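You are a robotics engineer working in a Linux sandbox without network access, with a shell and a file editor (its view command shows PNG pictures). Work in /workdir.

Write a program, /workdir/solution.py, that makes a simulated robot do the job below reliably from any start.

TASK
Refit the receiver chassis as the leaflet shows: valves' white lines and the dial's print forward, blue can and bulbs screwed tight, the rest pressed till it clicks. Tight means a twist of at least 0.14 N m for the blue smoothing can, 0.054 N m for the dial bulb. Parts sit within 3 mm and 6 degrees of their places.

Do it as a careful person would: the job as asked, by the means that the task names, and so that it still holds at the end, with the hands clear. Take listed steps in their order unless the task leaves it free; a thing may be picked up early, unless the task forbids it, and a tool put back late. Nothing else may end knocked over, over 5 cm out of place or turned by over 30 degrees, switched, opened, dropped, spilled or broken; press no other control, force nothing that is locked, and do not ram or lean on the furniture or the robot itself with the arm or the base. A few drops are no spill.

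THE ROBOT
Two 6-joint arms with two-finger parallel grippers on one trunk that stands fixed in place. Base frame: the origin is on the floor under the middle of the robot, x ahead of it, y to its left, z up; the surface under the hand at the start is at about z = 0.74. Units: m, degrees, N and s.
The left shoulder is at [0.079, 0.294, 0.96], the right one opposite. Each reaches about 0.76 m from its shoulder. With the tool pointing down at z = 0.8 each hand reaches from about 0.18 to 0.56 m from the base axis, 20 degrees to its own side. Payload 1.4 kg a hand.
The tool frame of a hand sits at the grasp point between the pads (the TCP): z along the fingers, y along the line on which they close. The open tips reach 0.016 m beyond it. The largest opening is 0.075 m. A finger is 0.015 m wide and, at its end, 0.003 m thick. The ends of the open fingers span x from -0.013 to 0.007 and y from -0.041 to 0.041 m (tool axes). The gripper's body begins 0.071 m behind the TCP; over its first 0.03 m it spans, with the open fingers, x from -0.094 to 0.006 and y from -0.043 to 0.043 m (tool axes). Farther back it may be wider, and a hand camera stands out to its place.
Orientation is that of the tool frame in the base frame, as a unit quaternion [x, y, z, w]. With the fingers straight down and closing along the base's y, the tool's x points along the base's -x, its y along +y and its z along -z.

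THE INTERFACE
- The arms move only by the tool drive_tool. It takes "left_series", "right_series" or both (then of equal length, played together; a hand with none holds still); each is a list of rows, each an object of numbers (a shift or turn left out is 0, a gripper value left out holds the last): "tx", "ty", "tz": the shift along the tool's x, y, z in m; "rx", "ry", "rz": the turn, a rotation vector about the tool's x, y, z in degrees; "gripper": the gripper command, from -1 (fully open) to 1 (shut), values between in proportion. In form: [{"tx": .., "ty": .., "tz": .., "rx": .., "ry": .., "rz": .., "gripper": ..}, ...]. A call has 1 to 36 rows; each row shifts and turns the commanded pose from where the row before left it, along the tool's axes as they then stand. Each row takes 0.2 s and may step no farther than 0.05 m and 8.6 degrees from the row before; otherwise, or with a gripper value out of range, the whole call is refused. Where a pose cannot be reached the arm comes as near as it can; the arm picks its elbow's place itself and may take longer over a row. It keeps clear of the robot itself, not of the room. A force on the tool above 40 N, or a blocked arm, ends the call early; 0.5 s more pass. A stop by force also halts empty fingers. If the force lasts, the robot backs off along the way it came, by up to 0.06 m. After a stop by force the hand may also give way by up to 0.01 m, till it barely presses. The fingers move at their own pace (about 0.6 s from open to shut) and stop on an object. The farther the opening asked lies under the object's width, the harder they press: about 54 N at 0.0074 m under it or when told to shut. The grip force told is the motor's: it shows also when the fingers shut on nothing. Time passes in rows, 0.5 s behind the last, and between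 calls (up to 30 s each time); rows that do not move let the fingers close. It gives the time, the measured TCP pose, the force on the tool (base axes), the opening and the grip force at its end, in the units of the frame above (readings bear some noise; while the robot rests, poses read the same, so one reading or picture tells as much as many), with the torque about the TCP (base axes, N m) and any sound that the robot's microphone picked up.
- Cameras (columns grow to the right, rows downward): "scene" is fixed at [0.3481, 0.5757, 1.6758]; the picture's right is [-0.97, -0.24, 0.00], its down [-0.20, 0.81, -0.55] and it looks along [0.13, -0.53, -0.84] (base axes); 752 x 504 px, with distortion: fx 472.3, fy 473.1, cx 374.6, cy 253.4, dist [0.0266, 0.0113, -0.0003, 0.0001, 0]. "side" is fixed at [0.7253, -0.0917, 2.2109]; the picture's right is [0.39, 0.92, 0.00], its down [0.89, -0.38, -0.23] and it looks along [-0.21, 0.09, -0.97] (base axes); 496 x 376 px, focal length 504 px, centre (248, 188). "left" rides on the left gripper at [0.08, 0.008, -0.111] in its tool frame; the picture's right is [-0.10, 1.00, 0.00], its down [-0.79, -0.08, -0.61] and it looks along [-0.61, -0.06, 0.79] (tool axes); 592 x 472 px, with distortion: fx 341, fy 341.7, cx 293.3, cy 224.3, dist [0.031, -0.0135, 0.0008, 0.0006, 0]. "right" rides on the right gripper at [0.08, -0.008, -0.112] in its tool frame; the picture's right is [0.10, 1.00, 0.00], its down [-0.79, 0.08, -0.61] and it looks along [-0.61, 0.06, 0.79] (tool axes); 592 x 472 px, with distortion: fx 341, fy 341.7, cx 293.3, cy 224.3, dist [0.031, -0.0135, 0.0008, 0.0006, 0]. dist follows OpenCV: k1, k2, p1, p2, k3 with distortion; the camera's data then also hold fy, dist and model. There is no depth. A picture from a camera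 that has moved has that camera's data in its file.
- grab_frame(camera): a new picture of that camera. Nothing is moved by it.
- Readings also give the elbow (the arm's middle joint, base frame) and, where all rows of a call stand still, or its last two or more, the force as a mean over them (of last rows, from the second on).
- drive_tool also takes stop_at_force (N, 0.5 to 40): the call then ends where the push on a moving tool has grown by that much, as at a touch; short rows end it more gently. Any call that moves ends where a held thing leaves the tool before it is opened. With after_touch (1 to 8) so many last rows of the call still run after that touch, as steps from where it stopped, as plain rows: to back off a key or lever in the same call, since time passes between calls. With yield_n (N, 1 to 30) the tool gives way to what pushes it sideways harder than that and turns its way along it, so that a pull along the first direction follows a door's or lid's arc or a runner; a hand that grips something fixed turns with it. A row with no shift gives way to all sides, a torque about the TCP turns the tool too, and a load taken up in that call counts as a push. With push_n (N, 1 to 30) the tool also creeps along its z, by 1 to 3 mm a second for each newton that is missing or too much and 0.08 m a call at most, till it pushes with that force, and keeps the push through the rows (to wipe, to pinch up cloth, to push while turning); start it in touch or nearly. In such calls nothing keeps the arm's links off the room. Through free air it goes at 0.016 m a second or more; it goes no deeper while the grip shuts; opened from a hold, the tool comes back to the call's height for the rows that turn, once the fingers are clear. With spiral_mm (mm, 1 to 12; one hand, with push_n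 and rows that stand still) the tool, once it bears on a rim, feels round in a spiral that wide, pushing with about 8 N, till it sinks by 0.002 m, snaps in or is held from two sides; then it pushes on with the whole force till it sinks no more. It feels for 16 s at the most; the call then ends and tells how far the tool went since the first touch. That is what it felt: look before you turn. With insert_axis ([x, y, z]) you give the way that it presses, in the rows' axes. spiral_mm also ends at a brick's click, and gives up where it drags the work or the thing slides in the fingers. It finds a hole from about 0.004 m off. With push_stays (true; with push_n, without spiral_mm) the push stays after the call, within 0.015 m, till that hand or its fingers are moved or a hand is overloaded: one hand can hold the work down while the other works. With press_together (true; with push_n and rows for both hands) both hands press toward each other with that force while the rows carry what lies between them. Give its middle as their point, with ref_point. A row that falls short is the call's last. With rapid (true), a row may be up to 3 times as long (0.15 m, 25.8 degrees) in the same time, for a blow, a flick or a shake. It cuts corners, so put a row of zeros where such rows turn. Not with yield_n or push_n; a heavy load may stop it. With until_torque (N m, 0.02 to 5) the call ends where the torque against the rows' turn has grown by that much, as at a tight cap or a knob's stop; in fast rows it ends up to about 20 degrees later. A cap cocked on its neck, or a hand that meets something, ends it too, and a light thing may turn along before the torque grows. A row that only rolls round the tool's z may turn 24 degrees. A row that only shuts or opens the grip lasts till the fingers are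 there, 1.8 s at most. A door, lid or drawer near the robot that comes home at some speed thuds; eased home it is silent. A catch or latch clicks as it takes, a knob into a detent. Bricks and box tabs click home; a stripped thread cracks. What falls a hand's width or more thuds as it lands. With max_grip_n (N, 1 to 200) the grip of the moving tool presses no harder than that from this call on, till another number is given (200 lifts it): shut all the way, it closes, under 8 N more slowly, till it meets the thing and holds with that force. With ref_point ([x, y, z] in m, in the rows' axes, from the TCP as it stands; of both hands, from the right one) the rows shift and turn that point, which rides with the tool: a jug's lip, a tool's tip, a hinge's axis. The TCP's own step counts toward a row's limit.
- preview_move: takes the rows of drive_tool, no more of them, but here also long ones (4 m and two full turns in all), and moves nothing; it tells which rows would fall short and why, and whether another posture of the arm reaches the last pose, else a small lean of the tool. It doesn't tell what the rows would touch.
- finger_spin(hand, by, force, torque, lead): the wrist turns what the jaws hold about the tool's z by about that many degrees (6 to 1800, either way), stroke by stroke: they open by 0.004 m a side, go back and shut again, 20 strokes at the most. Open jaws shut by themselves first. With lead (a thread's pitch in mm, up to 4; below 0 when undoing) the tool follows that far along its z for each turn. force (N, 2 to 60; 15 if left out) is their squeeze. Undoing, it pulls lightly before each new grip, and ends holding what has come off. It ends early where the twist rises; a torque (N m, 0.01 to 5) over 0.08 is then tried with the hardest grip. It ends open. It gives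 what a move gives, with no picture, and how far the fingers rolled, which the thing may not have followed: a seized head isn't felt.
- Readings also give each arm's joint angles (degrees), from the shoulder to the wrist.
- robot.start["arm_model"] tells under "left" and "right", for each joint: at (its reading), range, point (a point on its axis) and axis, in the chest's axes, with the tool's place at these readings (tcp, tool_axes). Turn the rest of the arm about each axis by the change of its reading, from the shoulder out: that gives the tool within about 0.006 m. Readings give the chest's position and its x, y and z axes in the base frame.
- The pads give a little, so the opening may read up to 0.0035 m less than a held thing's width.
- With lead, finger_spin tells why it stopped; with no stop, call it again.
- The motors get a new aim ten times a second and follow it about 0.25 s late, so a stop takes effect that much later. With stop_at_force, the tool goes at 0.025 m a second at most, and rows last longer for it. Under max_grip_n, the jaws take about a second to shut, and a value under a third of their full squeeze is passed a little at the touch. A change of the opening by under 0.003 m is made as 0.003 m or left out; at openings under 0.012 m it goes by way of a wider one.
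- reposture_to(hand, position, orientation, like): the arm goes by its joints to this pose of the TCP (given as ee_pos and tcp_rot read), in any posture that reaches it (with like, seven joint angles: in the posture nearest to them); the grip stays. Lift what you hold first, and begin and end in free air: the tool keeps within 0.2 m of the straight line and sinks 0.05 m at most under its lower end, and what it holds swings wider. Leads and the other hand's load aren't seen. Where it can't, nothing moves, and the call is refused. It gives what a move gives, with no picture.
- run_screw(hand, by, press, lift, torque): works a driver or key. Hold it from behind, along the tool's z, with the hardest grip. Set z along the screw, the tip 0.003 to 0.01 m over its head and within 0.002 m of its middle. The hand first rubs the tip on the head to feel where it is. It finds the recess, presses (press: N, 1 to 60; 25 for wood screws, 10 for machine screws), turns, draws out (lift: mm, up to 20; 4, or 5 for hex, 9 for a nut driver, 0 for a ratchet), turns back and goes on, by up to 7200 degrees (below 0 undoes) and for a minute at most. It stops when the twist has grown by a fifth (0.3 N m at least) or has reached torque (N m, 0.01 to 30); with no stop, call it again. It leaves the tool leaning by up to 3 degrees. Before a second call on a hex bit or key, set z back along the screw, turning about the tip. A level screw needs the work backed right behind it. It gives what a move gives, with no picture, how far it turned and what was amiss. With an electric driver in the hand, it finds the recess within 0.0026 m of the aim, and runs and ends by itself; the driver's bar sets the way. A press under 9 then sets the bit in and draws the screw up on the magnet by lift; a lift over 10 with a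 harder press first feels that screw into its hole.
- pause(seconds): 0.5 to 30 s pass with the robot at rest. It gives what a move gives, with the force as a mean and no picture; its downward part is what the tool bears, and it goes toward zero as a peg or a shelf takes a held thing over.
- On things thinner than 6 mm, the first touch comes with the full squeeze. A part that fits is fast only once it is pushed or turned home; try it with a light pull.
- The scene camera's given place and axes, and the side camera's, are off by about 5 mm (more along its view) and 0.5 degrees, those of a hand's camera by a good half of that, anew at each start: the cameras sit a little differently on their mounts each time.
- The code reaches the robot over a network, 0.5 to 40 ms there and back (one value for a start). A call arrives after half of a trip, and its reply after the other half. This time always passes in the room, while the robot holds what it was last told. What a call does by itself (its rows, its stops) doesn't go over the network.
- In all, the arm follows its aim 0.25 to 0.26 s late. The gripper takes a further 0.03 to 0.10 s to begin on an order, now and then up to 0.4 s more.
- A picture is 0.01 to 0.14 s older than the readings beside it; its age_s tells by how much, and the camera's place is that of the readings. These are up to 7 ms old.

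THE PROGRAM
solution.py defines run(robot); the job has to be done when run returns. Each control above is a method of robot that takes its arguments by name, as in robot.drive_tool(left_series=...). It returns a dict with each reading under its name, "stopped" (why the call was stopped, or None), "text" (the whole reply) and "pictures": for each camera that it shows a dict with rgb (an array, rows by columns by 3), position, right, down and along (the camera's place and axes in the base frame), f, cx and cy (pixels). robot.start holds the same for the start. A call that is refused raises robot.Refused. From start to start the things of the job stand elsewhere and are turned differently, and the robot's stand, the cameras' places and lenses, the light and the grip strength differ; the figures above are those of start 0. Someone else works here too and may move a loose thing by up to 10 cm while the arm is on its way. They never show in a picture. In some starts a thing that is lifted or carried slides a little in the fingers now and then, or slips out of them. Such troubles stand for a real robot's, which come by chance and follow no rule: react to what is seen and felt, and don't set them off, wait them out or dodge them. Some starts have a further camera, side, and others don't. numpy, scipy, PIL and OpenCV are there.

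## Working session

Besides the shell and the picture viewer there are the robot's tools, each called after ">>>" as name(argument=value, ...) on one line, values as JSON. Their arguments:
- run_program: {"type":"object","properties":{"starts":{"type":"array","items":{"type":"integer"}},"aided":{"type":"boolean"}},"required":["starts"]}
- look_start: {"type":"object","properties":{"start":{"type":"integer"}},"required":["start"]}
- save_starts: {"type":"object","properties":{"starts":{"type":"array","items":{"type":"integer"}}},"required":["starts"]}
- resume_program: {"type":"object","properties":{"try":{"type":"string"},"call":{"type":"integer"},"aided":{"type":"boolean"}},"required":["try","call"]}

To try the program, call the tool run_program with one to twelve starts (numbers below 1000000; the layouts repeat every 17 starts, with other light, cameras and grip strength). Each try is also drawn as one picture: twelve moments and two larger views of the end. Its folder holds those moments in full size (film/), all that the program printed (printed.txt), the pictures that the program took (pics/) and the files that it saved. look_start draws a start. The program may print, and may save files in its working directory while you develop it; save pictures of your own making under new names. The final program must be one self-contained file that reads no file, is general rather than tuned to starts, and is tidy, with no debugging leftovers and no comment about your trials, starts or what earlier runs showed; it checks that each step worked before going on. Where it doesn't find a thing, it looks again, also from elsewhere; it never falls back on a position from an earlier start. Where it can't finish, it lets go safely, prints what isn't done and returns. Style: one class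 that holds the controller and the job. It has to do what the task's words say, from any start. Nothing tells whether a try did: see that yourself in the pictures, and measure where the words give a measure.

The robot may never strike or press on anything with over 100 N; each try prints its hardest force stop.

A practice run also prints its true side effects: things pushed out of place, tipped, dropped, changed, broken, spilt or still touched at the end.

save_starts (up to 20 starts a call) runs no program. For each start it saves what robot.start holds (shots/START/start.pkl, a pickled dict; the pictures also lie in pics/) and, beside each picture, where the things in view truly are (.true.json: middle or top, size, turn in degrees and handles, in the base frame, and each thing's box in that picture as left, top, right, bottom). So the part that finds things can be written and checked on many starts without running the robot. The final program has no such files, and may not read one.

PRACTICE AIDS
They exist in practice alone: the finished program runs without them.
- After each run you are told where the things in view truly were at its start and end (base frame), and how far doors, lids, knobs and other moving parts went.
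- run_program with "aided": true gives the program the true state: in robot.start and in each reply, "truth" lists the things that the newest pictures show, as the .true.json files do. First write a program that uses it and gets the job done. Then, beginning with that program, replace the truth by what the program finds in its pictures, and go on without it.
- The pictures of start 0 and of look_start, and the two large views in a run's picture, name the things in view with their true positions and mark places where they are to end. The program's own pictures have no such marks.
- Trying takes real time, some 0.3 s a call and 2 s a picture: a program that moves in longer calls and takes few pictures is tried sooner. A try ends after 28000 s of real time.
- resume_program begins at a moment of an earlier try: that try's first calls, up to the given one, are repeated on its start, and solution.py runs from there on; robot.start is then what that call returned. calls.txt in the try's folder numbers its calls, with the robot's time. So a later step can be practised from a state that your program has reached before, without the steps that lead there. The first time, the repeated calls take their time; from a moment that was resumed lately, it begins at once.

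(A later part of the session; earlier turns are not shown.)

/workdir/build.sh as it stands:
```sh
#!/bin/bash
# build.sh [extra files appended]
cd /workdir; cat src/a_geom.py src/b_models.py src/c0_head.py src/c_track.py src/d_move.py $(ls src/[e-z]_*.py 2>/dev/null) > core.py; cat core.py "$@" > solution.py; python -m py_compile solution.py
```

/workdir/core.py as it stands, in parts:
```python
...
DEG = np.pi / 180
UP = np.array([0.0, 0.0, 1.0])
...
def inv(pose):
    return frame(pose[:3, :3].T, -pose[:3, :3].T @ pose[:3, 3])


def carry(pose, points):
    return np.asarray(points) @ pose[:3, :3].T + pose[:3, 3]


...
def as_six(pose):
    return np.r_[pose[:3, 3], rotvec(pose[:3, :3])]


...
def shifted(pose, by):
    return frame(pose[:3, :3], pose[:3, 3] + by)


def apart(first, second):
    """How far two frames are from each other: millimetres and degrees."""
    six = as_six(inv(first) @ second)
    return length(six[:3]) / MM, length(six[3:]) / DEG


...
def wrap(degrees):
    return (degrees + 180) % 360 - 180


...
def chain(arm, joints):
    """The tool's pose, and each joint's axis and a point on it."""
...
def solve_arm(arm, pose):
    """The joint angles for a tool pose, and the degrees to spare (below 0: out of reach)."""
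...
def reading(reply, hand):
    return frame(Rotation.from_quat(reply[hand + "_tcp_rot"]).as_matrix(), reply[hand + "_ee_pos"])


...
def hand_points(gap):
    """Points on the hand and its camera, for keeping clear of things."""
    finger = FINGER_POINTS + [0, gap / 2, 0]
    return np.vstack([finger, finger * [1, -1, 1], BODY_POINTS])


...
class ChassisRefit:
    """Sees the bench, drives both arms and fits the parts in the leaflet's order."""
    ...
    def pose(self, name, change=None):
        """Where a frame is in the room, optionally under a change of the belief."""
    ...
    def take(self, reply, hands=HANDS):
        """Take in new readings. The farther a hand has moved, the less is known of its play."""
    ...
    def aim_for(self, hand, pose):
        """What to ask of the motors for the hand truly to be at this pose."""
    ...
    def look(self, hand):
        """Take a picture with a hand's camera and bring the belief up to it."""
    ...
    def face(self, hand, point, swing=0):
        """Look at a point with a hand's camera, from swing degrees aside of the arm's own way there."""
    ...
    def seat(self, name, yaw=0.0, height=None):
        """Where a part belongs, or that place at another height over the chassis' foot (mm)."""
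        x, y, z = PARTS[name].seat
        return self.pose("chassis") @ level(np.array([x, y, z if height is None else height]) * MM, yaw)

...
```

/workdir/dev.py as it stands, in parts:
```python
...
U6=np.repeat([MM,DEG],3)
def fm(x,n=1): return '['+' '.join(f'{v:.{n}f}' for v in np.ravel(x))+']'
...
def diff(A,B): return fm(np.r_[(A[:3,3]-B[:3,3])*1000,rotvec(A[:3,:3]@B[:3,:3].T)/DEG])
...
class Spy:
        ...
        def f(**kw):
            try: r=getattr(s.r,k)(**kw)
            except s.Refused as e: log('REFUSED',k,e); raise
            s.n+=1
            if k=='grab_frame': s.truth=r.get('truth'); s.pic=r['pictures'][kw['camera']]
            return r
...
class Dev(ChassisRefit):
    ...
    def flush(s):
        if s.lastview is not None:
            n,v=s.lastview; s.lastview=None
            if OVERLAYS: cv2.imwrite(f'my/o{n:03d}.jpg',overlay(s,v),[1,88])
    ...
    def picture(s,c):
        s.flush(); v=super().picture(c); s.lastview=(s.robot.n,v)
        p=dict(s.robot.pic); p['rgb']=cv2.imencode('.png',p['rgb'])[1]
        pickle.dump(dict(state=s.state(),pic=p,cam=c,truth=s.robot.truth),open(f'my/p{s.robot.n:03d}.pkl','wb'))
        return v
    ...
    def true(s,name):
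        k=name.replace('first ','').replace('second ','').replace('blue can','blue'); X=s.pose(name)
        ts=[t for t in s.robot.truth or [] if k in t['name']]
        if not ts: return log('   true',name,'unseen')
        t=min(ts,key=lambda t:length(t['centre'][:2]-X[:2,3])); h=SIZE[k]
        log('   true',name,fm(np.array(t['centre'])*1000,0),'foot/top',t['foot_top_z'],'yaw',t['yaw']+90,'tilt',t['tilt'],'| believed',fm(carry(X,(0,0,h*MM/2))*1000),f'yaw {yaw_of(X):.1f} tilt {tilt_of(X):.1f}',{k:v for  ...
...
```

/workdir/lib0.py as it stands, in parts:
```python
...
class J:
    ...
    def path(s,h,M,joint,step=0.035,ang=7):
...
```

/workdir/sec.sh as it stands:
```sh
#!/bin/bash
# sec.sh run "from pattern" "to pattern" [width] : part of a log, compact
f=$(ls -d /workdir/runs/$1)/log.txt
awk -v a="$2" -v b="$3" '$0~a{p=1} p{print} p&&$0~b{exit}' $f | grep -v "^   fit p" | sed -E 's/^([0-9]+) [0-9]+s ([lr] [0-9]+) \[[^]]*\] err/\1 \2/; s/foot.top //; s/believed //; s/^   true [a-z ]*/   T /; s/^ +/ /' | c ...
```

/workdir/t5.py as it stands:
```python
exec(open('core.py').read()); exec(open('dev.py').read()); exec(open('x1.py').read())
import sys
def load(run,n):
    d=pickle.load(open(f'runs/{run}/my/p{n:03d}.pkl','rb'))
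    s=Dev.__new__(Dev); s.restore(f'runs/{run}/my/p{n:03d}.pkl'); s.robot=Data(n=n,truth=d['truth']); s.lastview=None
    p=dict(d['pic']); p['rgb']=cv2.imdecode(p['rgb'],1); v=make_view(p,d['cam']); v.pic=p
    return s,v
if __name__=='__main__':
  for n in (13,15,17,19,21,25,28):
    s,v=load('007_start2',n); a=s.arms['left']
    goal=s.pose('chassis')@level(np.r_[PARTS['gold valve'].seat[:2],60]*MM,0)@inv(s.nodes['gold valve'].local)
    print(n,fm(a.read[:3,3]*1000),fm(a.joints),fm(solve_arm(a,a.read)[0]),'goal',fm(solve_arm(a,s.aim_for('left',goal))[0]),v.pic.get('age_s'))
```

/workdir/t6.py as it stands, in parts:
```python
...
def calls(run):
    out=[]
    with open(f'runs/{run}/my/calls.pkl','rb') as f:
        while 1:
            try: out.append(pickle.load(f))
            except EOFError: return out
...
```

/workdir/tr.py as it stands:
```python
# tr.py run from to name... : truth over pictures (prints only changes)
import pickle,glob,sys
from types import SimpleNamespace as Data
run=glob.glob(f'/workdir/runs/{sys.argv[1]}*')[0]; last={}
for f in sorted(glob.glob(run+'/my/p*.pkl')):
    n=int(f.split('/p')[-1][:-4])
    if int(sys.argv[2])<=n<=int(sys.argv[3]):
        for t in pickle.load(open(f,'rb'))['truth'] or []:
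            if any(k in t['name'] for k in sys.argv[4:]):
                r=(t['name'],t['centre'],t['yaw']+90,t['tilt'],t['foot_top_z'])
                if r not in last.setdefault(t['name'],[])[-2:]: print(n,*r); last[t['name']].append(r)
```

```bash
cd /workdir && python st.py 021 | cut -c1-170; python - <<'EOF'
from t5 import *
for n in (112,114,116,122):
    s,v=load('021_start1',n); nm='second screen'; s.robot.grab_frame=None
    s.picture=lambda c:v; import builtins; log=lambda *a:None
    ChassisRefit.look(s,'left'); H=s.pose('left hand'); z=s.pose(nm)[:3,2]; y=H[:3,1]; f=np.cross(y,UP)
    print(n,'tilt fwd %.1f side %.1f'%(z@f/DEG,z@np.cross(UP,f)/DEG),'grip pt',fm(carry(inv(s.seat(nm))@s.pose(nm),UP*.046)*1000))
s,v=load('021_start1',144); a=s.arms['right']; print(solve_arm(a,a.aim),solve_arm(a,a.read),a.joints, s.g.lean, fm(as_six(inv(s.g.hold)@inv(s.nodes['first coil can'].local))/U6), fm(a.errors[:10]/DEG))
s,v=load('021_start1',127 if os.path.exists('runs/021_start1/my/p127.pkl') else 128); a=s.arms['right'];print(fm(a.errors[:10]/DEG))
EOF
```

```text
021_start0
  gold valve      err [-1.2  0.4 -0.4] rest 50/51.2 n3 tilt2 | -3.2,-0.0,68 -2.3,0.5,58 -1.4,-0.1,59 -2.6,-0.3,53 -1.4,0.5,58 -1.3,-0.7,60 -2.5,0.5,51
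  red valve       err [ 0.1  0.1 -0. ] rest 50/51.3 n3 tilt2 | -1.6,0.7,67 -3.2,0.5,56 -1.6,0.7,58 -3.6,-0.9,57 0.8,1.0,64 -0.2,0.1,51
  first screen    err [-0.2 -0.4 -0.2] rest 43/43.1 n3 tilt0 | 0.5,0.6,140 -2.0,0.4,116 -2.0,0.5,65 -0.1,-0.0,43
  second coil can err [-0.7 -0.9 -0.6] rest 44/42.1 n3 tilt0 | -9.8,-8.2,65 -8.6,-7.2,66 1.8,-0.4,53 -0.8,-0.7,54 -1.2,-0.7,54 -0.5,-2.5,53 1.3,0.2,55 -0.7,-0.7,42
  black valve     err [-0.8 -0.1  0.1] rest 51/52.1 n3 tilt1 | -1.0,1.2,69 -3.0,-0.2,56 -2.9,0.9,57 -1.6,0.3,60 -1.9,-1.0,60 -2.1,1.1,54 -0.0,-0.0,52
  glass valve     err [ 0.2  0.2 -0.4] rest 51/51.6 n3 tilt0 | -3.5,0.7,71 -0.0,0.5,60 0.3,-0.0,52
  grey valve      err [ 0.7 -0.3 -0.5] rest 51/51.4 n3 tilt1 | -2.5,1.0,70 -1.9,1.6,56 -0.8,-1.9,59 -1.1,-0.7,60 -1.6,0.4,58 -0.5,2.4,57 0.7,-0.1,51
  blue can        err [ 0.1 -0.7 -0.2] rest 48/48.2 n85 tilt0 | -0.1,-1.7,66 0.7,0.2,59 0.9,-1.8,55 0.1,-1.1,53 -1.4,-1.9,48
  tuning drum     err [-0.2  0.3 -0.7] rest 72/72.5 n3 tilt0 | -0.0,0.4,99 -0.1,0.3,86 -0.1,0.2,72
  voltage plug    err [0.3 0.1 0.5] rest 44/45.0 n2 tilt0 | -0.0,1.5,67 2.2,-0.7,58 -0.1,-0.2,54 -0.4,0.1,45
  first bulb      err [-0.  -0.2  0.6] rest 60/59.2 n35 tilt0 | 2.6,-1.1,80 2.9,0.2,73 -0.5,-0.1,68 -0.1,-0.3,59
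021_start1
  gold valve      err [-0.5  0.1 -0.1] rest 50/51.1 n3 tilt1 | -4.1,2.7,64 1.0,-0.6,64 -2.1,-0.9,60 0.1,-0.2,60 1.4,-0.6,51
  red valve       err [ 0.7  0.1 -0.3] rest 50/50.9 n3 tilt0 | -1.8,-0.7,68 -1.7,-0.7,58 -0.1,-1.2,61 -3.1,-0.5,54 -0.2,-0.5,63 0.7,-0.4,51
  first screen    err [ 0.3  0.  -0.1] rest 43/43.4 n3 tilt0 | -0.8,0.9,143 -2.4,0.3,117 -1.7,-1.0,117 -1.2,0.1,59 0.3,0.0,43
  second coil can err [-1.2 -0.3  0. ] rest 44/44.2 n2 tilt0 | -1.7,-2.7,63 -0.3,0.5,57 2.6,1.4,52 -1.8,-1.1,54 -1.0,-0.6,44
  black valve     err [0.3 0.2 0.2] rest 51/51.4 n3 tilt0 | -3.7,2.2,68 -2.1,0.3,60 -1.6,-0.6,59 -2.3,1.4,54 -2.2,1.2,58 -1.8,-1.3,61 0.2,-0.1,51
  glass valve     err [ 0.   0.4 -0.2] rest 50/51.5 n3 tilt0 | -2.7,1.7,70 -2.2,0.1,54 0.0,-0.5,60 0.2,-0.1,52
  grey valve      err [0.4 0.  0.2] rest 51/51.3 n3 tilt0 | -3.8,2.4,68 -0.4,0.3,58 0.9,-0.2,51
  blue can        err [-0.7 -0.7 -0.3] rest 48/48.1 n75 tilt0 | 0.2,-1.5,65 2.0,0.6,58 0.9,-1.3,55 -0.3,-0.1,55 -0.3,-1.4,48
  tuning drum     err [-0.1  0.6 -0.6] rest 72/72.2 n2 tilt0 | -0.6,3.4,96 2.6,0.0,90 0.7,3.4,84 1.1,1.7,86 1.2,2.0,85 2.8,1.0,91 0.2,0.3,72
  first bulb      err [0.2 5.8 2.4] rest 67/63.2 n73 tilt0 | 2.6,6.7,83 2.1,1.0,86 -0.5,1.1,64 -0.5,1.2,64 2.4,2.8,66 3.8,3.2,77 1.6,-1.1,71 4.8,1.5,63
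  dial glass      err [-0.6  0.6  0.4] rest 47/50.1 n2 tilt0 | 1.6,-2.7,76 1.7,-3.1,78 1.6,2.4,70 1.5,-0.8,71 1.2,-0.7,69 1.4,0.2,69 -0.7,-0.6,50
021_start3
  gold valve      err [-0.1 -0.1 -0.4] rest 51/51.6 n3 tilt1 | -4.3,2.0,61 -0.2,-0.2,62 -0.5,0.1,52
  red valve       err [ 0.2 -0.2 -0.1] rest 51/52.4 n3 tilt0 | -0.8,2.1,68 -2.6,0.9,57 -0.7,0.3,57 0.1,0.1,52
  first screen    err [-0.6  0.  -0.2] rest 43/43.0 n3 tilt0 | -0.9,1.3,142 -0.6,0.6,115 -0.9,0.7,60 -0.8,0.1,43
  second screen   err [-0.4  0.2 -0. ] rest 43/43.1 n3 tilt0 | -2.3,0.1,139 0.2,-0.1,120 -0.5,1.3,58 0.1,0.2,43
  first coil can  err [-1.9 -0.5 -0.7] rest 50/49.5 n1 tilt0 | -3.6,-1.4,64 -0.2,-0.7,58 -1.5,-0.1,58 -1.3,-0.6,54 -2.0,0.9,56 0.5,0.4,60 -0.1,-0.2,50
  second coil can err [-1.2 -0.4  7.5] rest 44/43.6 n3 tilt0 | -0.4,-1.6,67 -0.1,-0.3,61 1.2,0.0,60 0.6,-0.1,60 0.2,-0.2,60 0.3,-0.1,60 3.7,1.1,59 -0.7,-0.4,48 -2.1,-1.4,
  black valve     err [ 0.1  0.  -0.5] rest 50/51.5 n2 tilt1 | -3.7,1.8,65 0.5,-0.9,64 0.4,0.5,58 0.1,-0.3,52
  glass valve     err [ 0.4 -0.2 -0.2] rest 51/51.7 n3 tilt0 | -2.8,3.0,67 0.3,-0.8,59 -1.6,-0.8,59 -1.3,-0.3,58 -1.2,0.2,58 1.0,-0.1,52
  grey valve      err [ 0.8 -0.6 -0.5] rest 51/51.4 n3 tilt1 | -2.3,1.5,68 -1.6,-0.5,58 -1.5,0.7,58 -0.9,-0.8,58 0.4,0.6,60 0.8,-0.3,51
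  blue can        err [-0.  -1.4 -0.3] rest 48/48.0 n76 tilt0 | -2.0,0.5,67 -0.2,-0.6,59 -0.4,-1.3,48
  tuning drum     err [-0.5  0.3 -0. ] rest 72/72.5 n2 tilt0 | -1.9,1.1,96 -0.4,0.2,88 -0.1,0.2,72
  voltage plug    err [-0.4  0.4  0.8] rest 44/45.1 n2 tilt0 | -2.5,2.4,65 -0.8,-0.2,58 -2.0,-0.5,56 -1.2,-0.8,54 -1.3,-1.2,54 -1.6,-0.9,53 -0.9,0.6,45
  dial glass      err [-0.5 -0.2  0.1] rest 51/51.6 n2 tilt0 | -11.5,5.9,70 -11.5,7.2,70 -8.4,-5.3,58 -2.9,0.3,68 -2.6,-0.2,66 -1.4,-0.5,65 -0.6,-0.8,52
021_start4
  gold valve      err [ 0.8 -0.4 -0. ] rest 51/51.7 n3 tilt1 | -3.9,0.3,65 -1.1,-0.0,59 -1.5,0.6,59 -2.0,0.5,58 -1.6,-0.5,58 -1.0,0.8,54 0.3,0.0,52
  red valve       err [ 1.  -0.1 -0. ] rest 51/51.1 n3 tilt0 | -1.7,1.8,69 -1.7,-1.0,57 -1.2,-0.6,57 -1.4,0.2,58 -1.3,-0.2,59 0.7,-0.3,51
  first screen    err [ 0.6 -0.  -0.1] rest 43/43.3 n3 tilt0 | -1.1,0.4,141 -2.1,-0.5,116 -1.4,0.6,117 -1.8,0.2,58 -0.0,-0.1,43
  second screen   err [ 0.1 -0.1 -0.2] rest 43/43.2 n2 tilt0 | -1.9,-0.5,137 -0.5,1.9,118 -2.0,-0.0,59 -0.1,-0.2,43
  first coil can  err [-2.1 -0.3 -0.1] rest 44/43.5 n2 tilt0 | 0.1,-1.6,66 0.1,-1.1,55 -0.4,0.8,58 -0.9,0.8,56 0.0,-2.6,52 -0.4,0.6,57 -4.8,-1.0,44
  second coil can err [-1.4 -0.9  0.2] rest 44/45.1 n3 tilt0 | -1.8,-2.3,65 1.0,0.1,60 -0.6,0.7,54 1.2,0.6,58 -1.8,-1.1,51 1.3,0.7,60 2.6,1.1,53 -2.3,-1.4,52 -2.1,-1.8,54
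  black valve     err [ 0.5 -0.5 -0. ] rest 51/51.6 n3 tilt0 | -5.2,2.8,66 -0.9,0.5,57 -2.7,1.0,56 -1.4,0.9,59 -2.1,0.3,59 -2.0,-0.8,58 -0.0,-0.2,52
  glass valve     err [-0.1  0.  -0.3] rest 51/51.9 n3 tilt0 | -2.8,1.6,66 -1.3,1.1,60 -1.8,0.9,56 -2.6,-1.0,56 -0.8,0.1,58 0.2,-0.0,52
  grey valve      err [ 0.  -0.4 -0.4] rest 51/51.1 n3 tilt0 | -1.8,1.7,66 -1.8,0.5,59 -1.0,0.1,60 -0.7,-0.8,58 0.8,-0.3,51
  blue can        err [ 1.6 -0.6  0.4] rest 48/47.9 n39 tilt0 | -1.2,-2.7,66 0.9,0.3,58 2.2,0.1,59 2.0,0.8,56 1.9,-0.1,54 0.8,0.5,58 0.1,-1.1,48
  tuning drum     err [ 0.3 -0.3 -0.9] rest 72/72.2 n3 tilt0 | -2.5,5.9,95 -3.3,2.3,85 -1.9,2.1,88 -2.7,2.0,87 -1.9,1.4,86 -2.7,2.9,83 -2.2,2.6,82 -1.4,0.2,86 -0.9,0.9,87
  voltage plug    err [-0.1  0.   1.1] rest 44/44.6 n2 tilt0 | 1.3,1.3,66 -1.1,-0.3,54 0.3,2.0,55 -0.6,0.2,55 -0.4,0.3,45
  second bulb     err [-1.5  1.8 -0. ] rest 60/57.9 n36 tilt0 | -2.2,-1.9,84 -1.3,-2.7,85 1.1,1.0,71 1.6,0.8,71 1.5,0.1,69 1.7,1.7,70 1.6,1.3,70 3.6,2.0,66 -1.6,-0.1,69 -
  dial glass      err [ 0.   0.2 -0.3] rest 46/47.9 n2 tilt0 | 10.3,-12.1,73 11.6,-12.8,78 4.9,1.6,73 1.2,1.5,74 1.1,-0.4,69 0.2,0.5,48
112 tilt fwd -0.1 side 0.2 grip pt [-1.5 1.7 117.3]
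114 tilt fwd -0.4 side -0.2 grip pt [-1.3 0.7 65.6]
116 tilt fwd 1.9 side -0.1 grip pt [-1.0 0.4 46.4]
122 tilt fwd 3.5 side -0.1 grip pt [2.7 -1.4 46.4]
(array([ 36.49,  78.44,  21.32,  31.75, 112.86,  13.37]), np.float64(0.5616517024868428)) (array([ 36.39,  77.37,  23.46,  30.75, 112.83,  13.16]), np.float64(0.9234206934204958)) [ 36.3  77.4  23.3  30.8 112.7  13.2] 55 [-0.0 0.1 1.1 0.4 0.5 -0.1] [0.3 -0.1 -0.7 -2.8 -0.2 4.5 0.0 0.1 0.2 1.2]
[0.2 -0.8 0.1 -2.6 -0.2 4.3 0.0 0.1 0.3 1.2]
```

```bash
cd /workdir && python tr.py 021_start1 20 130 gold | tail -8; python - <<'EOF'
from t5 import *
log=lambda *a:None
for n in (128,144):
    s,v=load('021_start1',n); a=s.arms['right']; nm='first coil can'; g=s.g
    P=s.seat(nm,g.yaw)@g.hold
    print(fm(s.seat(nm)[:3,3]*1000),g.turn,g.yaw,[round(solve_arm(a,shifted(s.aim_for('right',P),UP*u))[1],1) for u in (0,.0195)],fm(a.droop/U6),fm(a.errors[10:]/U6), fm(s.aim_for('right',P)[:3,3]*1000))
EOF
./sec.sh 021_start3 "=== pick second coil" "=== press" 130 | head -60
```

```text
30 gold valve [0.441, 0.236, 0.814] -45.0 0 [0.773, 0.855]
32 gold valve [0.621, -0.006, 0.845] 1.0 0 [0.804, 0.886]
34 gold valve [0.625, -0.008, 0.844] 0.0 1 [0.803, 0.886]
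36 gold valve [0.622, -0.009, 0.841] 0.0 1 [0.799, 0.882]
38 gold valve [0.624, -0.008, 0.84] 0.0 1 [0.799, 0.882]
40 gold valve [0.624, -0.008, 0.832] 0.0 2 [0.79, 0.873]
44 gold valve [0.624, -0.008, 0.823] -1.0 1 [0.782, 0.865]
122 gold valve [0.626, -0.008, 0.824] -1.0 1 [0.782, 0.865]
=== pick second coil can (call 142)
PLAN second coil can lean 45 turn 22.5 yaw 22.5 sweep 0.0 ease 1.00
143 r 28 z849.7 [0.5 -0.8 0.1 -0.3 0.2 -0.1] F [-0 -0 -0] [-0.01 0.00 0.00] gap 47.5 0.1  
 p144r second coil can 0.51 in hand [35.2 -0.4 40.5]
145 r 11 z796.6 [0.8 -1.5 0.2 -0.2 -0.0 -0.0] F [-1 0 0] [0.01 0.01 0.02] gap 47.5 0.1  
 p146r second coil can 0.00 in hand [-4.0 0.3 5.7]
147 r 1 z796.7 [1.0 -1.3 0.3 -0.2 -0.1 -0.0] F [0 -0 0] [-0.04 0.00 -0.02] gap 32.6 51.3  
148 r 12 z821.1 [-1.7 -0.2 -3.5 -0.1 0.7 0.0] F [-1 1 -0] [0.02 0.01 0.01] gap 32.6 51.0  
 p149r off [-84.1 -223.6] h 30.3 tilt 1.1 ch 0.52 held 0.33 
 T [578 -301 785] [0.752, 0.819] yaw 0.0 tilt 2 | [582.2 -298.4 803.3] yaw 0.3 tilt 1.1 
=== enter second coil can (call 149)
150 r 24 z861.1 [-0.4 -0.6 -2.5 -0.1 0.4 0.1] F [2 0 1] [-0.03 0.05 -0.06] gap 32.6 50.9  
 p151r off [-0.4 -1.6] h 67.2 tilt 0.5 ch 0.46 held 0.32 
 T [671 -81 824] [0.79, 0.857] yaw 20.0 tilt 2 | [674.6 -80.3 840.2] yaw 20.0 tilt 0.5 
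152 r 7 z854.3 [0.3 -0.6 1.5 0.0 0.0 -0.0] F [-1 -0 0] [0.02 0.03 -0.03] gap 32.6 51.1  
 p153r off [-0.1 -0.3] h 60.6 tilt 0.2 ch 0.43 held 0.37 
 T [671 -81 817] [0.784, 0.851] yaw 20.0 tilt 1 | [675.3 -79.3 833.6] yaw 20.0 tilt 0.2 
154 r 19 z852.4 [12.8 3.5 33.6 1.4 -4.2 0.1] F [-0 -0 6] [-0.04 0.07 -0.06] gap 32.6 50.9  
 p155r off [1.2 0.0] h 60.1 tilt 2.5 ch 0.35 held 0.35 
 T [673 -80 817] [0.783, 0.852] yaw 21.0 tilt 5 | [677.8 -78.5 833.1] yaw 19.9 tilt 2.5 
156 r 9 z853.6 [2.1 -0.1 4.7 0.3 -0.4 -0.0] F [-0 -0 1] [-0.02 0.03 0.06] gap 32.6 51.2  
 p157r off [0.6 -0.1] h 60.4 tilt 0.2 ch 0.38 held 0.36 
 T [671 -81 818] [0.784, 0.852] yaw 22.0 tilt 2 | [676.0 -79.2 833.4] yaw 20.1 tilt 0.2 
158 r 7 z853.3 [2.7 -0.5 5.9 0.3 -0.8 -0.2] F [-0 -0 1] [-0.02 0.03 -0.05] gap 32.6 50.9  
 p159r off [0.2 -0.2] h 60.1 tilt 0.2 ch 0.38 held 0.37 
 T [671 -81 818] [0.784, 0.851] yaw 21.0 tilt 2 | [675.5 -79.1 833.1] yaw 20.0 tilt 0.2 
160 r 7 z852.9 [3.4 -0.8 7.5 0.1 -1.2 -0.2] F [-0 -0 2] [-0.02 0.03 -0.01] gap 32.6 51.6  
 p161r off [0.3 -0.1] h 59.7 tilt 0.4 ch 0.38 held 0.36 
 T [671 -81 817] [0.784, 0.851] yaw 21.0 tilt 1 | [675.3 -79.1 832.7] yaw 20.1 tilt 0.4 
162 r 18 z851.5 [17.6 5.8 40.1 1.7 -5.7 0.0] F [0 -0 7] [-0.07 0.11 0.03] gap 32.6 51.2  
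 p163r off [3.7 1.1] h 59.3 tilt 1.2 ch 0.38 held 0.33 
 T [674 -80 818] [0.783, 0.853] yaw 23.0 tilt 7 | [679.6 -77.6 832.3] yaw 20.1 tilt 1.2 
164 l 18 z971.6 [-0.5 1.5 -2.3 -0.1 -0.0 -0.2] F [2 0 1] [0.04 0.06 -0.06] gap 74.9 0.0  
 p165l off [-0.7 -0.4] h 47.8 tilt 7.1 ch 0.63 held 0.55 SLID
 T [674 -80 818] [0.783, 0.853] yaw 23.0 tilt 7 | [678.3 -77.7 820.6] yaw 20.3 tilt 7.1 
166 l 11 z978.0 [1.6 1.3 -2.4 0.1 -0.2 0.0] F [-2 -1 -2] [0.04 -0.07 -0.06] gap 74.9 0.0  
167 r 11 z853.3 [4.0 -0.2 0.3 -0.2 -1.1 -0.2] F [1 -0 0] [0.00 -0.05 0.01] gap 32.6 51.0  
 p168r off [-2.1 -1.4] h 45.8 tilt 0.6 ch 0.48 held 0.73 
 T [669 -81 819] [0.786, 0.853] yaw 22.0 tilt 1 | [672.8 -80.2 818.8] yaw 20.1 tilt 0.6 
169 r 7 z858.7 [2.3 -1.7 -3.4 -0.3 -0.1 -0.4] F [0 1 -0] [0.02 -0.06 0.00] gap 32.4 50.7  
 p170r off [-4.6 -1.4] h 50.3 tilt 0.6 ch 0.47 held 0.70 
 T [668 -81 824] [0.79, 0.858] yaw 22.0 tilt 3 | [670.4 -80.4 823.3] yaw 19.9 tilt 0.6 
171 r 7 z860.6 [-1.1 -0.3 -5.4 -0.3 0.6 0.1] F [6 2 -1] [-0.04 0.08 0.05] gap 32.4 51.4  
 p172r off [-8.4 -0.5] h 51.7 tilt 0.4 ch 0.59 held 0.69 
 T [664 -80 825] [0.792, 0.859] yaw 23.0 tilt 1 | [667.0 -79.2 824.7] yaw 20.6 tilt 0.4 
173 r 7 z863.5 [-1.0 -1.5 -5.0 -0.6 0.7 -0.2] F [0 -0 -1] [-0.04 0.03 0.01] gap 32.4 50.6  
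 p174r off [-6.4 -1.3] h 54.9 tilt 0.6 ch 0.52 held 0.70 
 T [666 -81 828] [0.795, 0.862] yaw 22.0 tilt 1 | [669.1 -80.0 827.9] yaw 20.1 tilt 0.6 
175 r 7 z863.0 [-1.8 -1.1 -6.3 -0.5 0.7 -0.0] F [1 1 -0] [-0.01 0.00 -0.03] gap 32.4 50.9  
 p176r off [-6.2 -0.8] h 54.3 tilt 0.4 ch 0.52 held 0.72 
 T [666 -81 828] [0.794, 0.861] yaw 23.0 tilt 1 | [669.3 -79.5 827.3] yaw 20.4 tilt 0.4 
177 r 16 z851.8 [9.1 2.3 13.0 0.5 -2.9 -0.2] F [-5 -2 2] [0.00 -0.01 0.02] gap 32.4 50.7  
 p178r off [-3.9 -2.1] h 43.6 tilt 0.2 ch 0.54 held 0.70 
 T [669 -82 818] [0.784, 0.852] yaw 22.0 tilt 4 | [671.4 -80.9 816.6] yaw 20.0 tilt 0.2 
=== press second coil can (call 178)Traceback (most recent call last):
  File "<stdin>", line 4, in <module>
  File "/workdir/t5.py", line 4, in load
    d=pickle.load(open(f'runs/{run}/my/p{n:03d}.pkl','rb'))
                  ~~~~^^^^^^^^^^^^^^^^^^^^^^^^^^^^^^^^^^^^
FileNotFoundError: [Errno 2] No such file or directory: 'runs/021_start1/my/p128.pkl'
```

```bash
cd /workdir && python zo.py 4 1.4 125 1 021_start3:146:second_coil 021_start3:149 021_start3:151 021_start3:172 021_start0:138 021_start3:495 021_start4:528:dial 021_start4:470:second_bulb; python - <<'EOF'
from t5 import *
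log=lambda *a:None
import glob
ns=[int(f[-7:-4]) for f in sorted(glob.glob('runs/021_start1/my/p1[234]*.pkl'))]
for n in ns[2:10]:
    s,v=load('021_start1',n); a=s.arms['right']; nm='first coil can'; g=s.g
    P=s.seat(nm,g.yaw)@g.hold
    print(n,fm(s.seat(nm)[:3,3]*1000),g.turn,g.yaw,fm([solve_arm(a,shifted(s.aim_for('right',P),UP*u))[1] for u in (0,.0195)]),fm(a.droop/U6),fm(a.errors[:6]/DEG), fm(s.aim_for('right',P)[:3,3]*1000))
EOF
```

```text
127 [624.9 58.9 782.5] -30.0 -15.0 [-41.6 -43.0] [-0.2 0.2 -0.1 0.0 -0.1 -0.1] [0.2 -0.8 0.1 -2.6 -0.2 4.3] [618.5 56.2 816.1]
129 [624.9 58.9 782.5] 7.5 0.0 [8.8 7.6] [-1.3 1.2 -0.2 -0.2 -0.1 0.0] [0.2 -0.8 0.1 -2.6 -0.2 4.3] [624.2 52.2 826.0]
131 [625.4 59.3 782.5] 7.5 0.0 [7.4 6.2] [-0.6 1.4 0.1 -0.1 -0.0 -0.0] [0.2 -0.6 0.3 -3.0 -0.3 4.4] [625.5 52.7 826.6]
134 [625.7 59.4 782.5] 7.5 0.0 [6.6 5.4] [-4.0 1.3 -0.0 -0.1 -0.5 0.0] [0.2 -0.6 0.4 -3.2 -0.2 4.4] [628.4 53.2 829.8]
136 [625.9 59.5 782.5] 7.5 0.0 [6.6 5.3] [-5.6 1.9 -1.1 -0.1 -0.3 0.3] [0.2 -0.6 0.4 -3.3 -0.1 4.4] [627.8 53.5 831.4]
138 [626.7 60.4 782.5] 7.5 0.0 [3.9 2.7] [-3.6 2.4 0.3 -0.1 -0.2 0.3] [0.3 -0.4 -0.2 -3.1 -0.2 4.5] [632.4 55.9 831.8]
140 [626.9 60.6 782.5] 7.5 0.0 [3.6 2.4] [-0.8 2.0 0.3 0.0 -0.1 0.1] [0.3 -0.3 -0.3 -3.0 -0.2 4.5] [632.2 55.9 828.9]
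142 [627.5 60.9 782.5] 7.5 0.0 [2.2 1.1] [2.6 2.1 1.6 0.0 0.4 -0.1] [0.3 -0.1 -0.7 -2.8 -0.2 4.5] [633.0 57.3 824.7]
```

View /workdir/v/m1.png

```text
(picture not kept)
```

```bash
cd /workdir && python - <<'EOF'
from t5 import *
import glob
for n in (116,122,125):
    s,v=load('021_start1',n); print(n,s.reply['right_ee_pos'],s.reply['right_tcp_rot'],fm(s.arms['right'].aim[:3,3]*1000))
for run in ('021_start0','021_start1','021_start3','021_start4','018_start8'):
    f=sorted(glob.glob(f'runs/{run}/my/p*.pkl'))[-1]; s,v=load(run,int(f[-7:-4])); g=open(f'runs/{run}/my/calls.pkl','rb'); E={'left':[],'right':[]}
    while 1:
        try: c=pickle.load(g)
        except EOFError: break
        a=s.arms[c['h']]; j=solve_arm(a,c['read'])[0]
        if c['joints'][2]<50: E[c['h']].append(np.r_[apart(chain(a,j)[0],c['read']),63.5*(((j[2]-13.76)*DEG)**2-((c['joints'][2]-13.76)*DEG)**2)])
    print(run,*[fm(np.mean(E[h],0),2)+fm(np.std(E[h],0),2) for h in E],'bench',fm(as_six(s.pose('bench'))/U6))
EOF
ls runs/021_start0/pics | sed -n '1,3p;400,404p'; ls runs/021_start0/film | head -30
cat > x2.py <<'EOF'
def run(robot):
    s=Dev(robot,'021_start0',490); h='right'
    for c in ('scene','side'): s.picture(c)
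    s.take(robot.start); s.face('left',np.array([.5,-.42,.85]))
    a=s.arms['left']; a.aim=shifted(a.read,UP*.002)
    r=s.robot.reposture_to(hand='left',position=a.aim[:3,3].tolist(),orientation=Rotation.from_matrix(a.aim[:3,:3]).as_quat().tolist(),like=s.reply['left_joint angles'])
    print(s.reply['time'],r['time'],diff(reading(r,'left'),a.aim),[l for l in r['text'].split('\n') if not l.startswith(('left_','right_','chest'))])
    s.flush()
EOF
./build.sh dev.py x1.py x2.py
```

```text
116 [0.2517, -0.3115, 0.9773] [-0.035, 0.994, -0.007, 0.104] [252.1 -311.1 977.8]
122 [0.2516, -0.3113, 0.9774] [-0.036, 0.994, -0.007, 0.104] [252.1 -311.1 977.8]
000_left.json
000_left.png
000_right.json
00_0s.png
01_52s.png
02_95s.png
03_145s.png
04_213s.png
05_290s.png
06_400s.png
07_563s.png
08_778s.png
09_912s.png
10_1034s.png
11_1058s.pngTraceback (most recent call last):
  File "<stdin>", line 4, in <module>
  File "/workdir/t5.py", line 4, in load
    d=pickle.load(open(f'runs/{run}/my/p{n:03d}.pkl','rb'))
                  ~~~~^^^^^^^^^^^^^^^^^^^^^^^^^^^^^^^^^^^^
FileNotFoundError: [Errno 2] No such file or directory: 'runs/021_start1/my/p125.pkl'
```

>>> resume_program(try="021_start0", call=491, aided=true)

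```text
start 0: the program ran to its end; ended at 1047 s after 5 calls; force stops 0; side effects: none; picture: runs/022_start0/film.png
truly, at the start (base frame, m): receiver chassis middle [0.605, -0.013, 0.784], turned -91.0 degrees; black dial glass middle [0.596, -0.407, 0.774], turned -157.0 degrees; red valve middle [0.475, 0.218, 0.787], turned -72.0 degrees; gold valve middle [0.411, 0.226, 0.787], turned -132.0 degrees; grey valve middle [0.483, 0.284, 0.783], turned -87.0 degrees; glass valve middle [0.547, 0.276, 0.792], turned -112.0 degrees; black valve middle [0.538, 0.21, 0.789], turned -57.0 degrees; cream tuning drum middle [0.42, 0.292, 0.758], turned -97.0 degrees; copper coil can middle [0.632, -0.223, 0.779], turned -87.0 degrees; silver valve screen middle [0.423, 0.385, 0.771], turned -58.0 degrees; copper coil can middle [0.636, -0.289, 0.779], turned -87.0 degrees; silver valve screen middle [0.669, 0.343, 0.771], turned -74.0 degrees; blue smoothing can middle [0.572, -0.293, 0.781], turned -87.0 degrees; green voltage plug middle [0.568, -0.227, 0.758], turned -87.0 degrees; dial bulb middle [0.505, -0.231, 0.761], turned -87.0 degrees; dial bulb middle [0.508, -0.297, 0.761], turned -87.0 degrees
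truly, at the end (base frame, m): receiver chassis middle [0.604, -0.013, 0.784], turned -91.0 degrees; black dial glass middle [0.596, -0.407, 0.774], turned -157.0 degrees; red valve middle [0.674, 0.113, 0.823], turned -91.0 degrees; gold valve middle [0.672, -0.016, 0.823], turned -91.0 degrees; grey valve middle [0.605, 0.049, 0.819], turned -91.0 degrees; glass valve middle [0.604, -0.015, 0.828], turned -91.0 degrees; black valve middle [0.603, -0.079, 0.825], turned -91.0 degrees; cream tuning drum middle [0.607, 0.114, 0.823], turned -114.0 degrees; copper coil can middle [0.741, 0.112, 0.757], turned 175.0 degrees; silver valve screen middle [0.675, 0.113, 0.813], turned -89.0 degrees; copper coil can middle [0.671, -0.082, 0.816], turned -50.0 degrees; silver valve screen middle [0.672, -0.017, 0.814], turned -88.0 degrees; blue smoothing can middle [0.602, -0.143, 0.818], turned -18.0 degrees; green voltage plug middle [0.54, -0.154, 0.796], turned -84.0 degrees; dial bulb middle [0.544, 0.09, 0.813], turned -26.0 degrees; dial bulb middle [0.506, -0.297, 0.761], turned -87.0 degrees
1045.4 1046.5 [-0.2 -0.3 -4.1 0.3 0.1 -0.1] ['time: 1046.5']
```

```bash
cd /workdir; ls runs/022_start0/pics runs/022_start0/my; python - <<'EOF'
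import cv2,glob,numpy as np
a=cv2.imread(sorted(glob.glob('runs/022_start0/pics/*scene.png'))[-1]); b=cv2.imread(sorted(glob.glob('runs/022_start0/pics/*side.png'))[-1]); c=cv2.imread(sorted(glob.glob('runs/022_start0/my/o*.jpg'))[-1])
a=cv2.resize(a[20:240,200:480],None,fx=2.5,fy=2.5,interpolation=cv2.INTER_CUBIC); b=cv2.resize(b[60:236,20:244],(700,550),interpolation=cv2.INTER_CUBIC)
cv2.imwrite('v/m1.png',np.hstack([a,b]))
EOF
python - <<'EOF'
from t5 import *
import glob
for run in ('021_start0','021_start1','021_start3','021_start4','018_start8'):
    f=sorted(glob.glob(f'runs/{run}/my/p*.pkl'))[-1]; s,v=load(run,int(f[-7:-4])); g=open(f'runs/{run}/my/calls.pkl','rb'); E={'left':[],'right':[]}
    while 1:
        try: c=pickle.load(g)
        except EOFError: break
        a=s.arms[c['h']]; j=solve_arm(a,c['read'])[0]
        if c['joints'][2]<50: E[c['h']].append(np.r_[apart(chain(a,j)[0],c['read']),63.5*(((j[2]-13.76)*DEG)**2-((c['joints'][2]-13.76)*DEG)**2)])
    print(run,*[fm(np.mean(E[h],0),2)+fm(np.std(E[h],0),2) for h in E],'bench',fm(as_six(s.pose('bench'))/U6))
EOF
```

```text
runs/022_start0/my:
calls.pkl
o491.jpg
o492.jpg
o494.jpg
p491.pkl
p492.pkl
p494.pkl

runs/022_start0/pics:
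544_scene.json
544_scene.png
545_side.json
545_side.png
547_left.json
547_left.png
021_start0 [0.10 0.01 0.28][0.00 0.00 0.26] [0.07 0.01 0.20][0.01 0.00 0.20] bench [594.4 2.2 740.0 -0.0 -0.0 -0.2]
021_start1 [0.33 0.03 -0.11][0.02 0.00 0.19] [0.37 0.02 0.04][0.03 0.00 0.21] bench [605.2 6.4 740.0 0.0 -0.0 0.1]
021_start3 [0.16 0.01 -0.07][0.01 0.00 0.21] [0.13 0.01 -0.14][0.04 0.00 0.20] bench [599.5 0.2 740.0 0.0 0.0 0.1]
021_start4 [0.09 0.01 0.11][0.03 0.00 0.21] [0.13 0.00 0.20][0.04 0.00 0.22] bench [603.4 -1.3 740.0 -0.0 0.0 -0.4]
018_start8 [0.13 0.01 -0.03][0.01 0.00 0.21] [0.10 0.01 -0.02][0.01 0.00 0.22] bench [590.9 1.9 740.0 -0.0 0.0 -0.2]
```

View /workdir/v/m1.png

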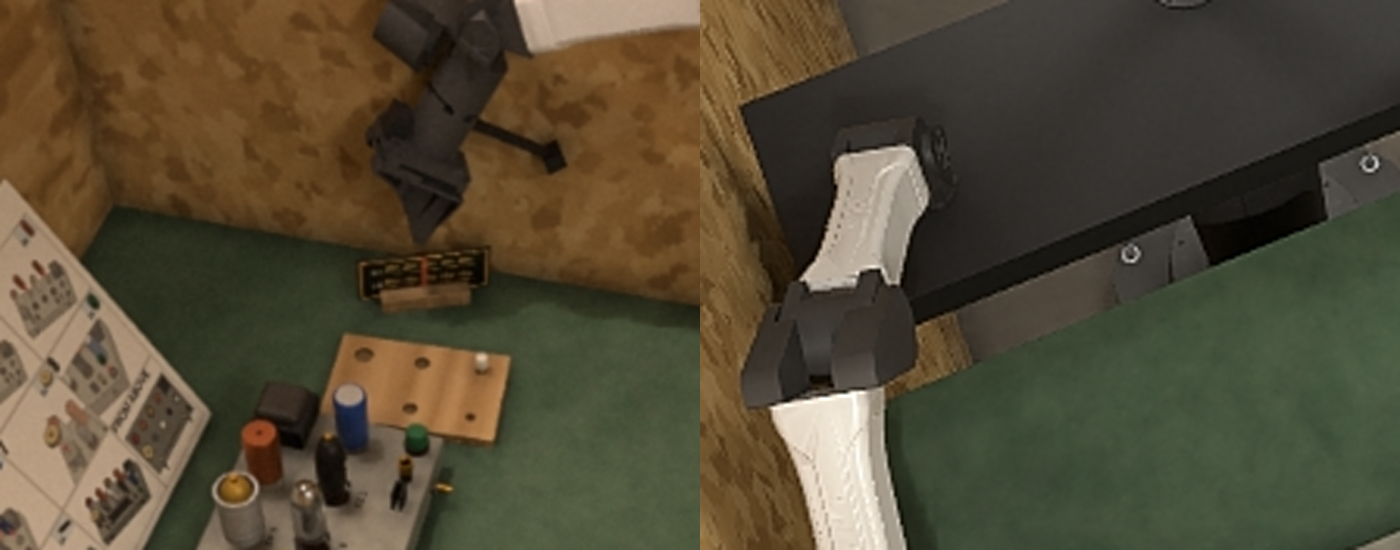

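```bash
cd /workdir && python - <<'EOF'
from t5 import *
import glob
log=lambda *a:None
for run,lo,hi in (('021_start0',492,496),('021_start3',490,500),('021_start4',510,526)):
    for f in sorted(glob.glob(f'runs/{run}/my/p*.pkl')):
        n=int(f[-7:-4])
        if lo<=n<=hi:
            s,v=load(run,n)
            if not v.camera.startswith('right'): continue
            s.picture=lambda c:v; ChassisRefit.look(s,'right'); P=carry(s.pose('right hand'),hand_points(.018)); k=P[:,1].argmin()
            print(run,n,'min y %.1f'%(P[k,1]*1000),'vs bench %.1f'%(carry(inv(s.pose('bench')),P[k])[1]*1000),fm(hand_points(.018)[k]*1000,0),fm(s.reply['right_ft_torque'],2),fm(s.reply['right_contact_force'],0))
import json
for i in range(17):
    t=[t for f in glob.glob(f'shots/{i}/pics/*.true.json') for t in json.load(open(f))['things'] if 'dial glass' in t['name']][0]
    print(i,t['centre'][:2],wrap(t['yaw']+180),end=' | ')
EOF
```

```text
021_start0 492 min y -471.4 vs bench -474.2 [105 -21 -124] [-0.34 0.25 -0.44] [2 4 2]
021_start0 494 min y -472.6 vs bench -475.4 [105 -21 -124] [-0.79 0.63 -1.19] [0 8 9]
021_start0 496 min y -472.7 vs bench -475.5 [105 -21 -124] [-0.55 0.36 -0.93] [0 7 6]
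021_start3 491 min y -458.6 vs bench -458.1 [7 -50 -110] [0.01 -0.03 -0.01] [-1 0 -0]
021_start3 493 min y -458.4 vs bench -457.9 [7 -50 -110] [0.01 0.03 0.02] [0 -1 -1]
021_start3 495 min y -456.5 vs bench -456.1 [7 -50 -110] [0.02 0.00 0.00] [-0 -0 -2]
021_start3 497 min y -457.0 vs bench -456.6 [7 -50 -110] [0.02 0.03 -0.01] [-0 -0 -1]
021_start3 500 min y -456.1 vs bench -455.7 [7 -50 -110] [-0.02 0.01 0.01] [0 1 -2]
021_start4 513 min y -157.4 vs bench -157.3 [7 -50 -110] [0.01 0.01 0.05] [0 -0 0]
021_start4 515 min y -478.2 vs bench -478.3 [106 -21 -123] [-0.30 0.04 -0.25] [-2 3 0]
021_start4 517 min y -480.3 vs bench -480.3 [106 -21 -123] [-1.07 0.55 -0.57] [2 7 5]
021_start4 519 min y -480.9 vs bench -480.9 [106 -21 -123] [-0.91 0.50 -0.49] [3 6 3]
021_start4 521 min y -481.6 vs bench -481.5 [106 -21 -123] [-0.66 0.28 -0.42] [1 5 3]
021_start4 523 min y -480.5 vs bench -480.4 [106 -21 -123] [-1.09 0.59 -0.60] [3 6 4]
021_start4 526 min y -480.2 vs bench -480.2 [106 -21 -123] [-0.26 -0.27 -0.39] [-0 4 -3]
0 [0.596, -0.407] 23.0 | 1 [0.464, -0.386] -3.0 | 2 [0.461, -0.401] 26.0 | 3 [0.502, -0.393] 11.0 | 4 [0.522, -0.401] 31.0 | 5 [0.596, -0.381] 22.0 | 6 [0.509, -0.412] 23.0 | 7 [0.642, -0.4] 35.0 | 8 [0.476, -0.393] 18.0 | 9 [0.569, -0.406] 18.0 | 10 [0.503, -0.406] 13.0 | 11 [0.616, -0.39] 9.0 | 12 [0.549, -0.388] 33.0 | 13 [0.423, -0.4] 6.0 | 14 [0.528, -0.386] 19.0 | 15 [0.503, -0.397] 35.0 | 16 [0.613, -0.404] 26.0 | 
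```

```bash
cd /workdir && cat > x2.py <<'EOF'
def run(robot):
    s=Dev(robot,'021_start1',134); h='right'; n='first coil can'
    for k in range(4):
        v=s.picture(h); t=[t for t in s.robot.truth if 'coil' in t['name']][0]
        print(fm(s.arms[h].read[:3,3]*1000),t['centre'],s.robot.pic['age_s'])
        if k: r=robot.pause(seconds=.5); print(' ',r['time'],r['right_ee_pos'],r['right_joint angles'],r['right_contact_force'])
    s.flush()
EOF
./build.sh dev.py x1.py x2.py
```

```text
(no output)
```

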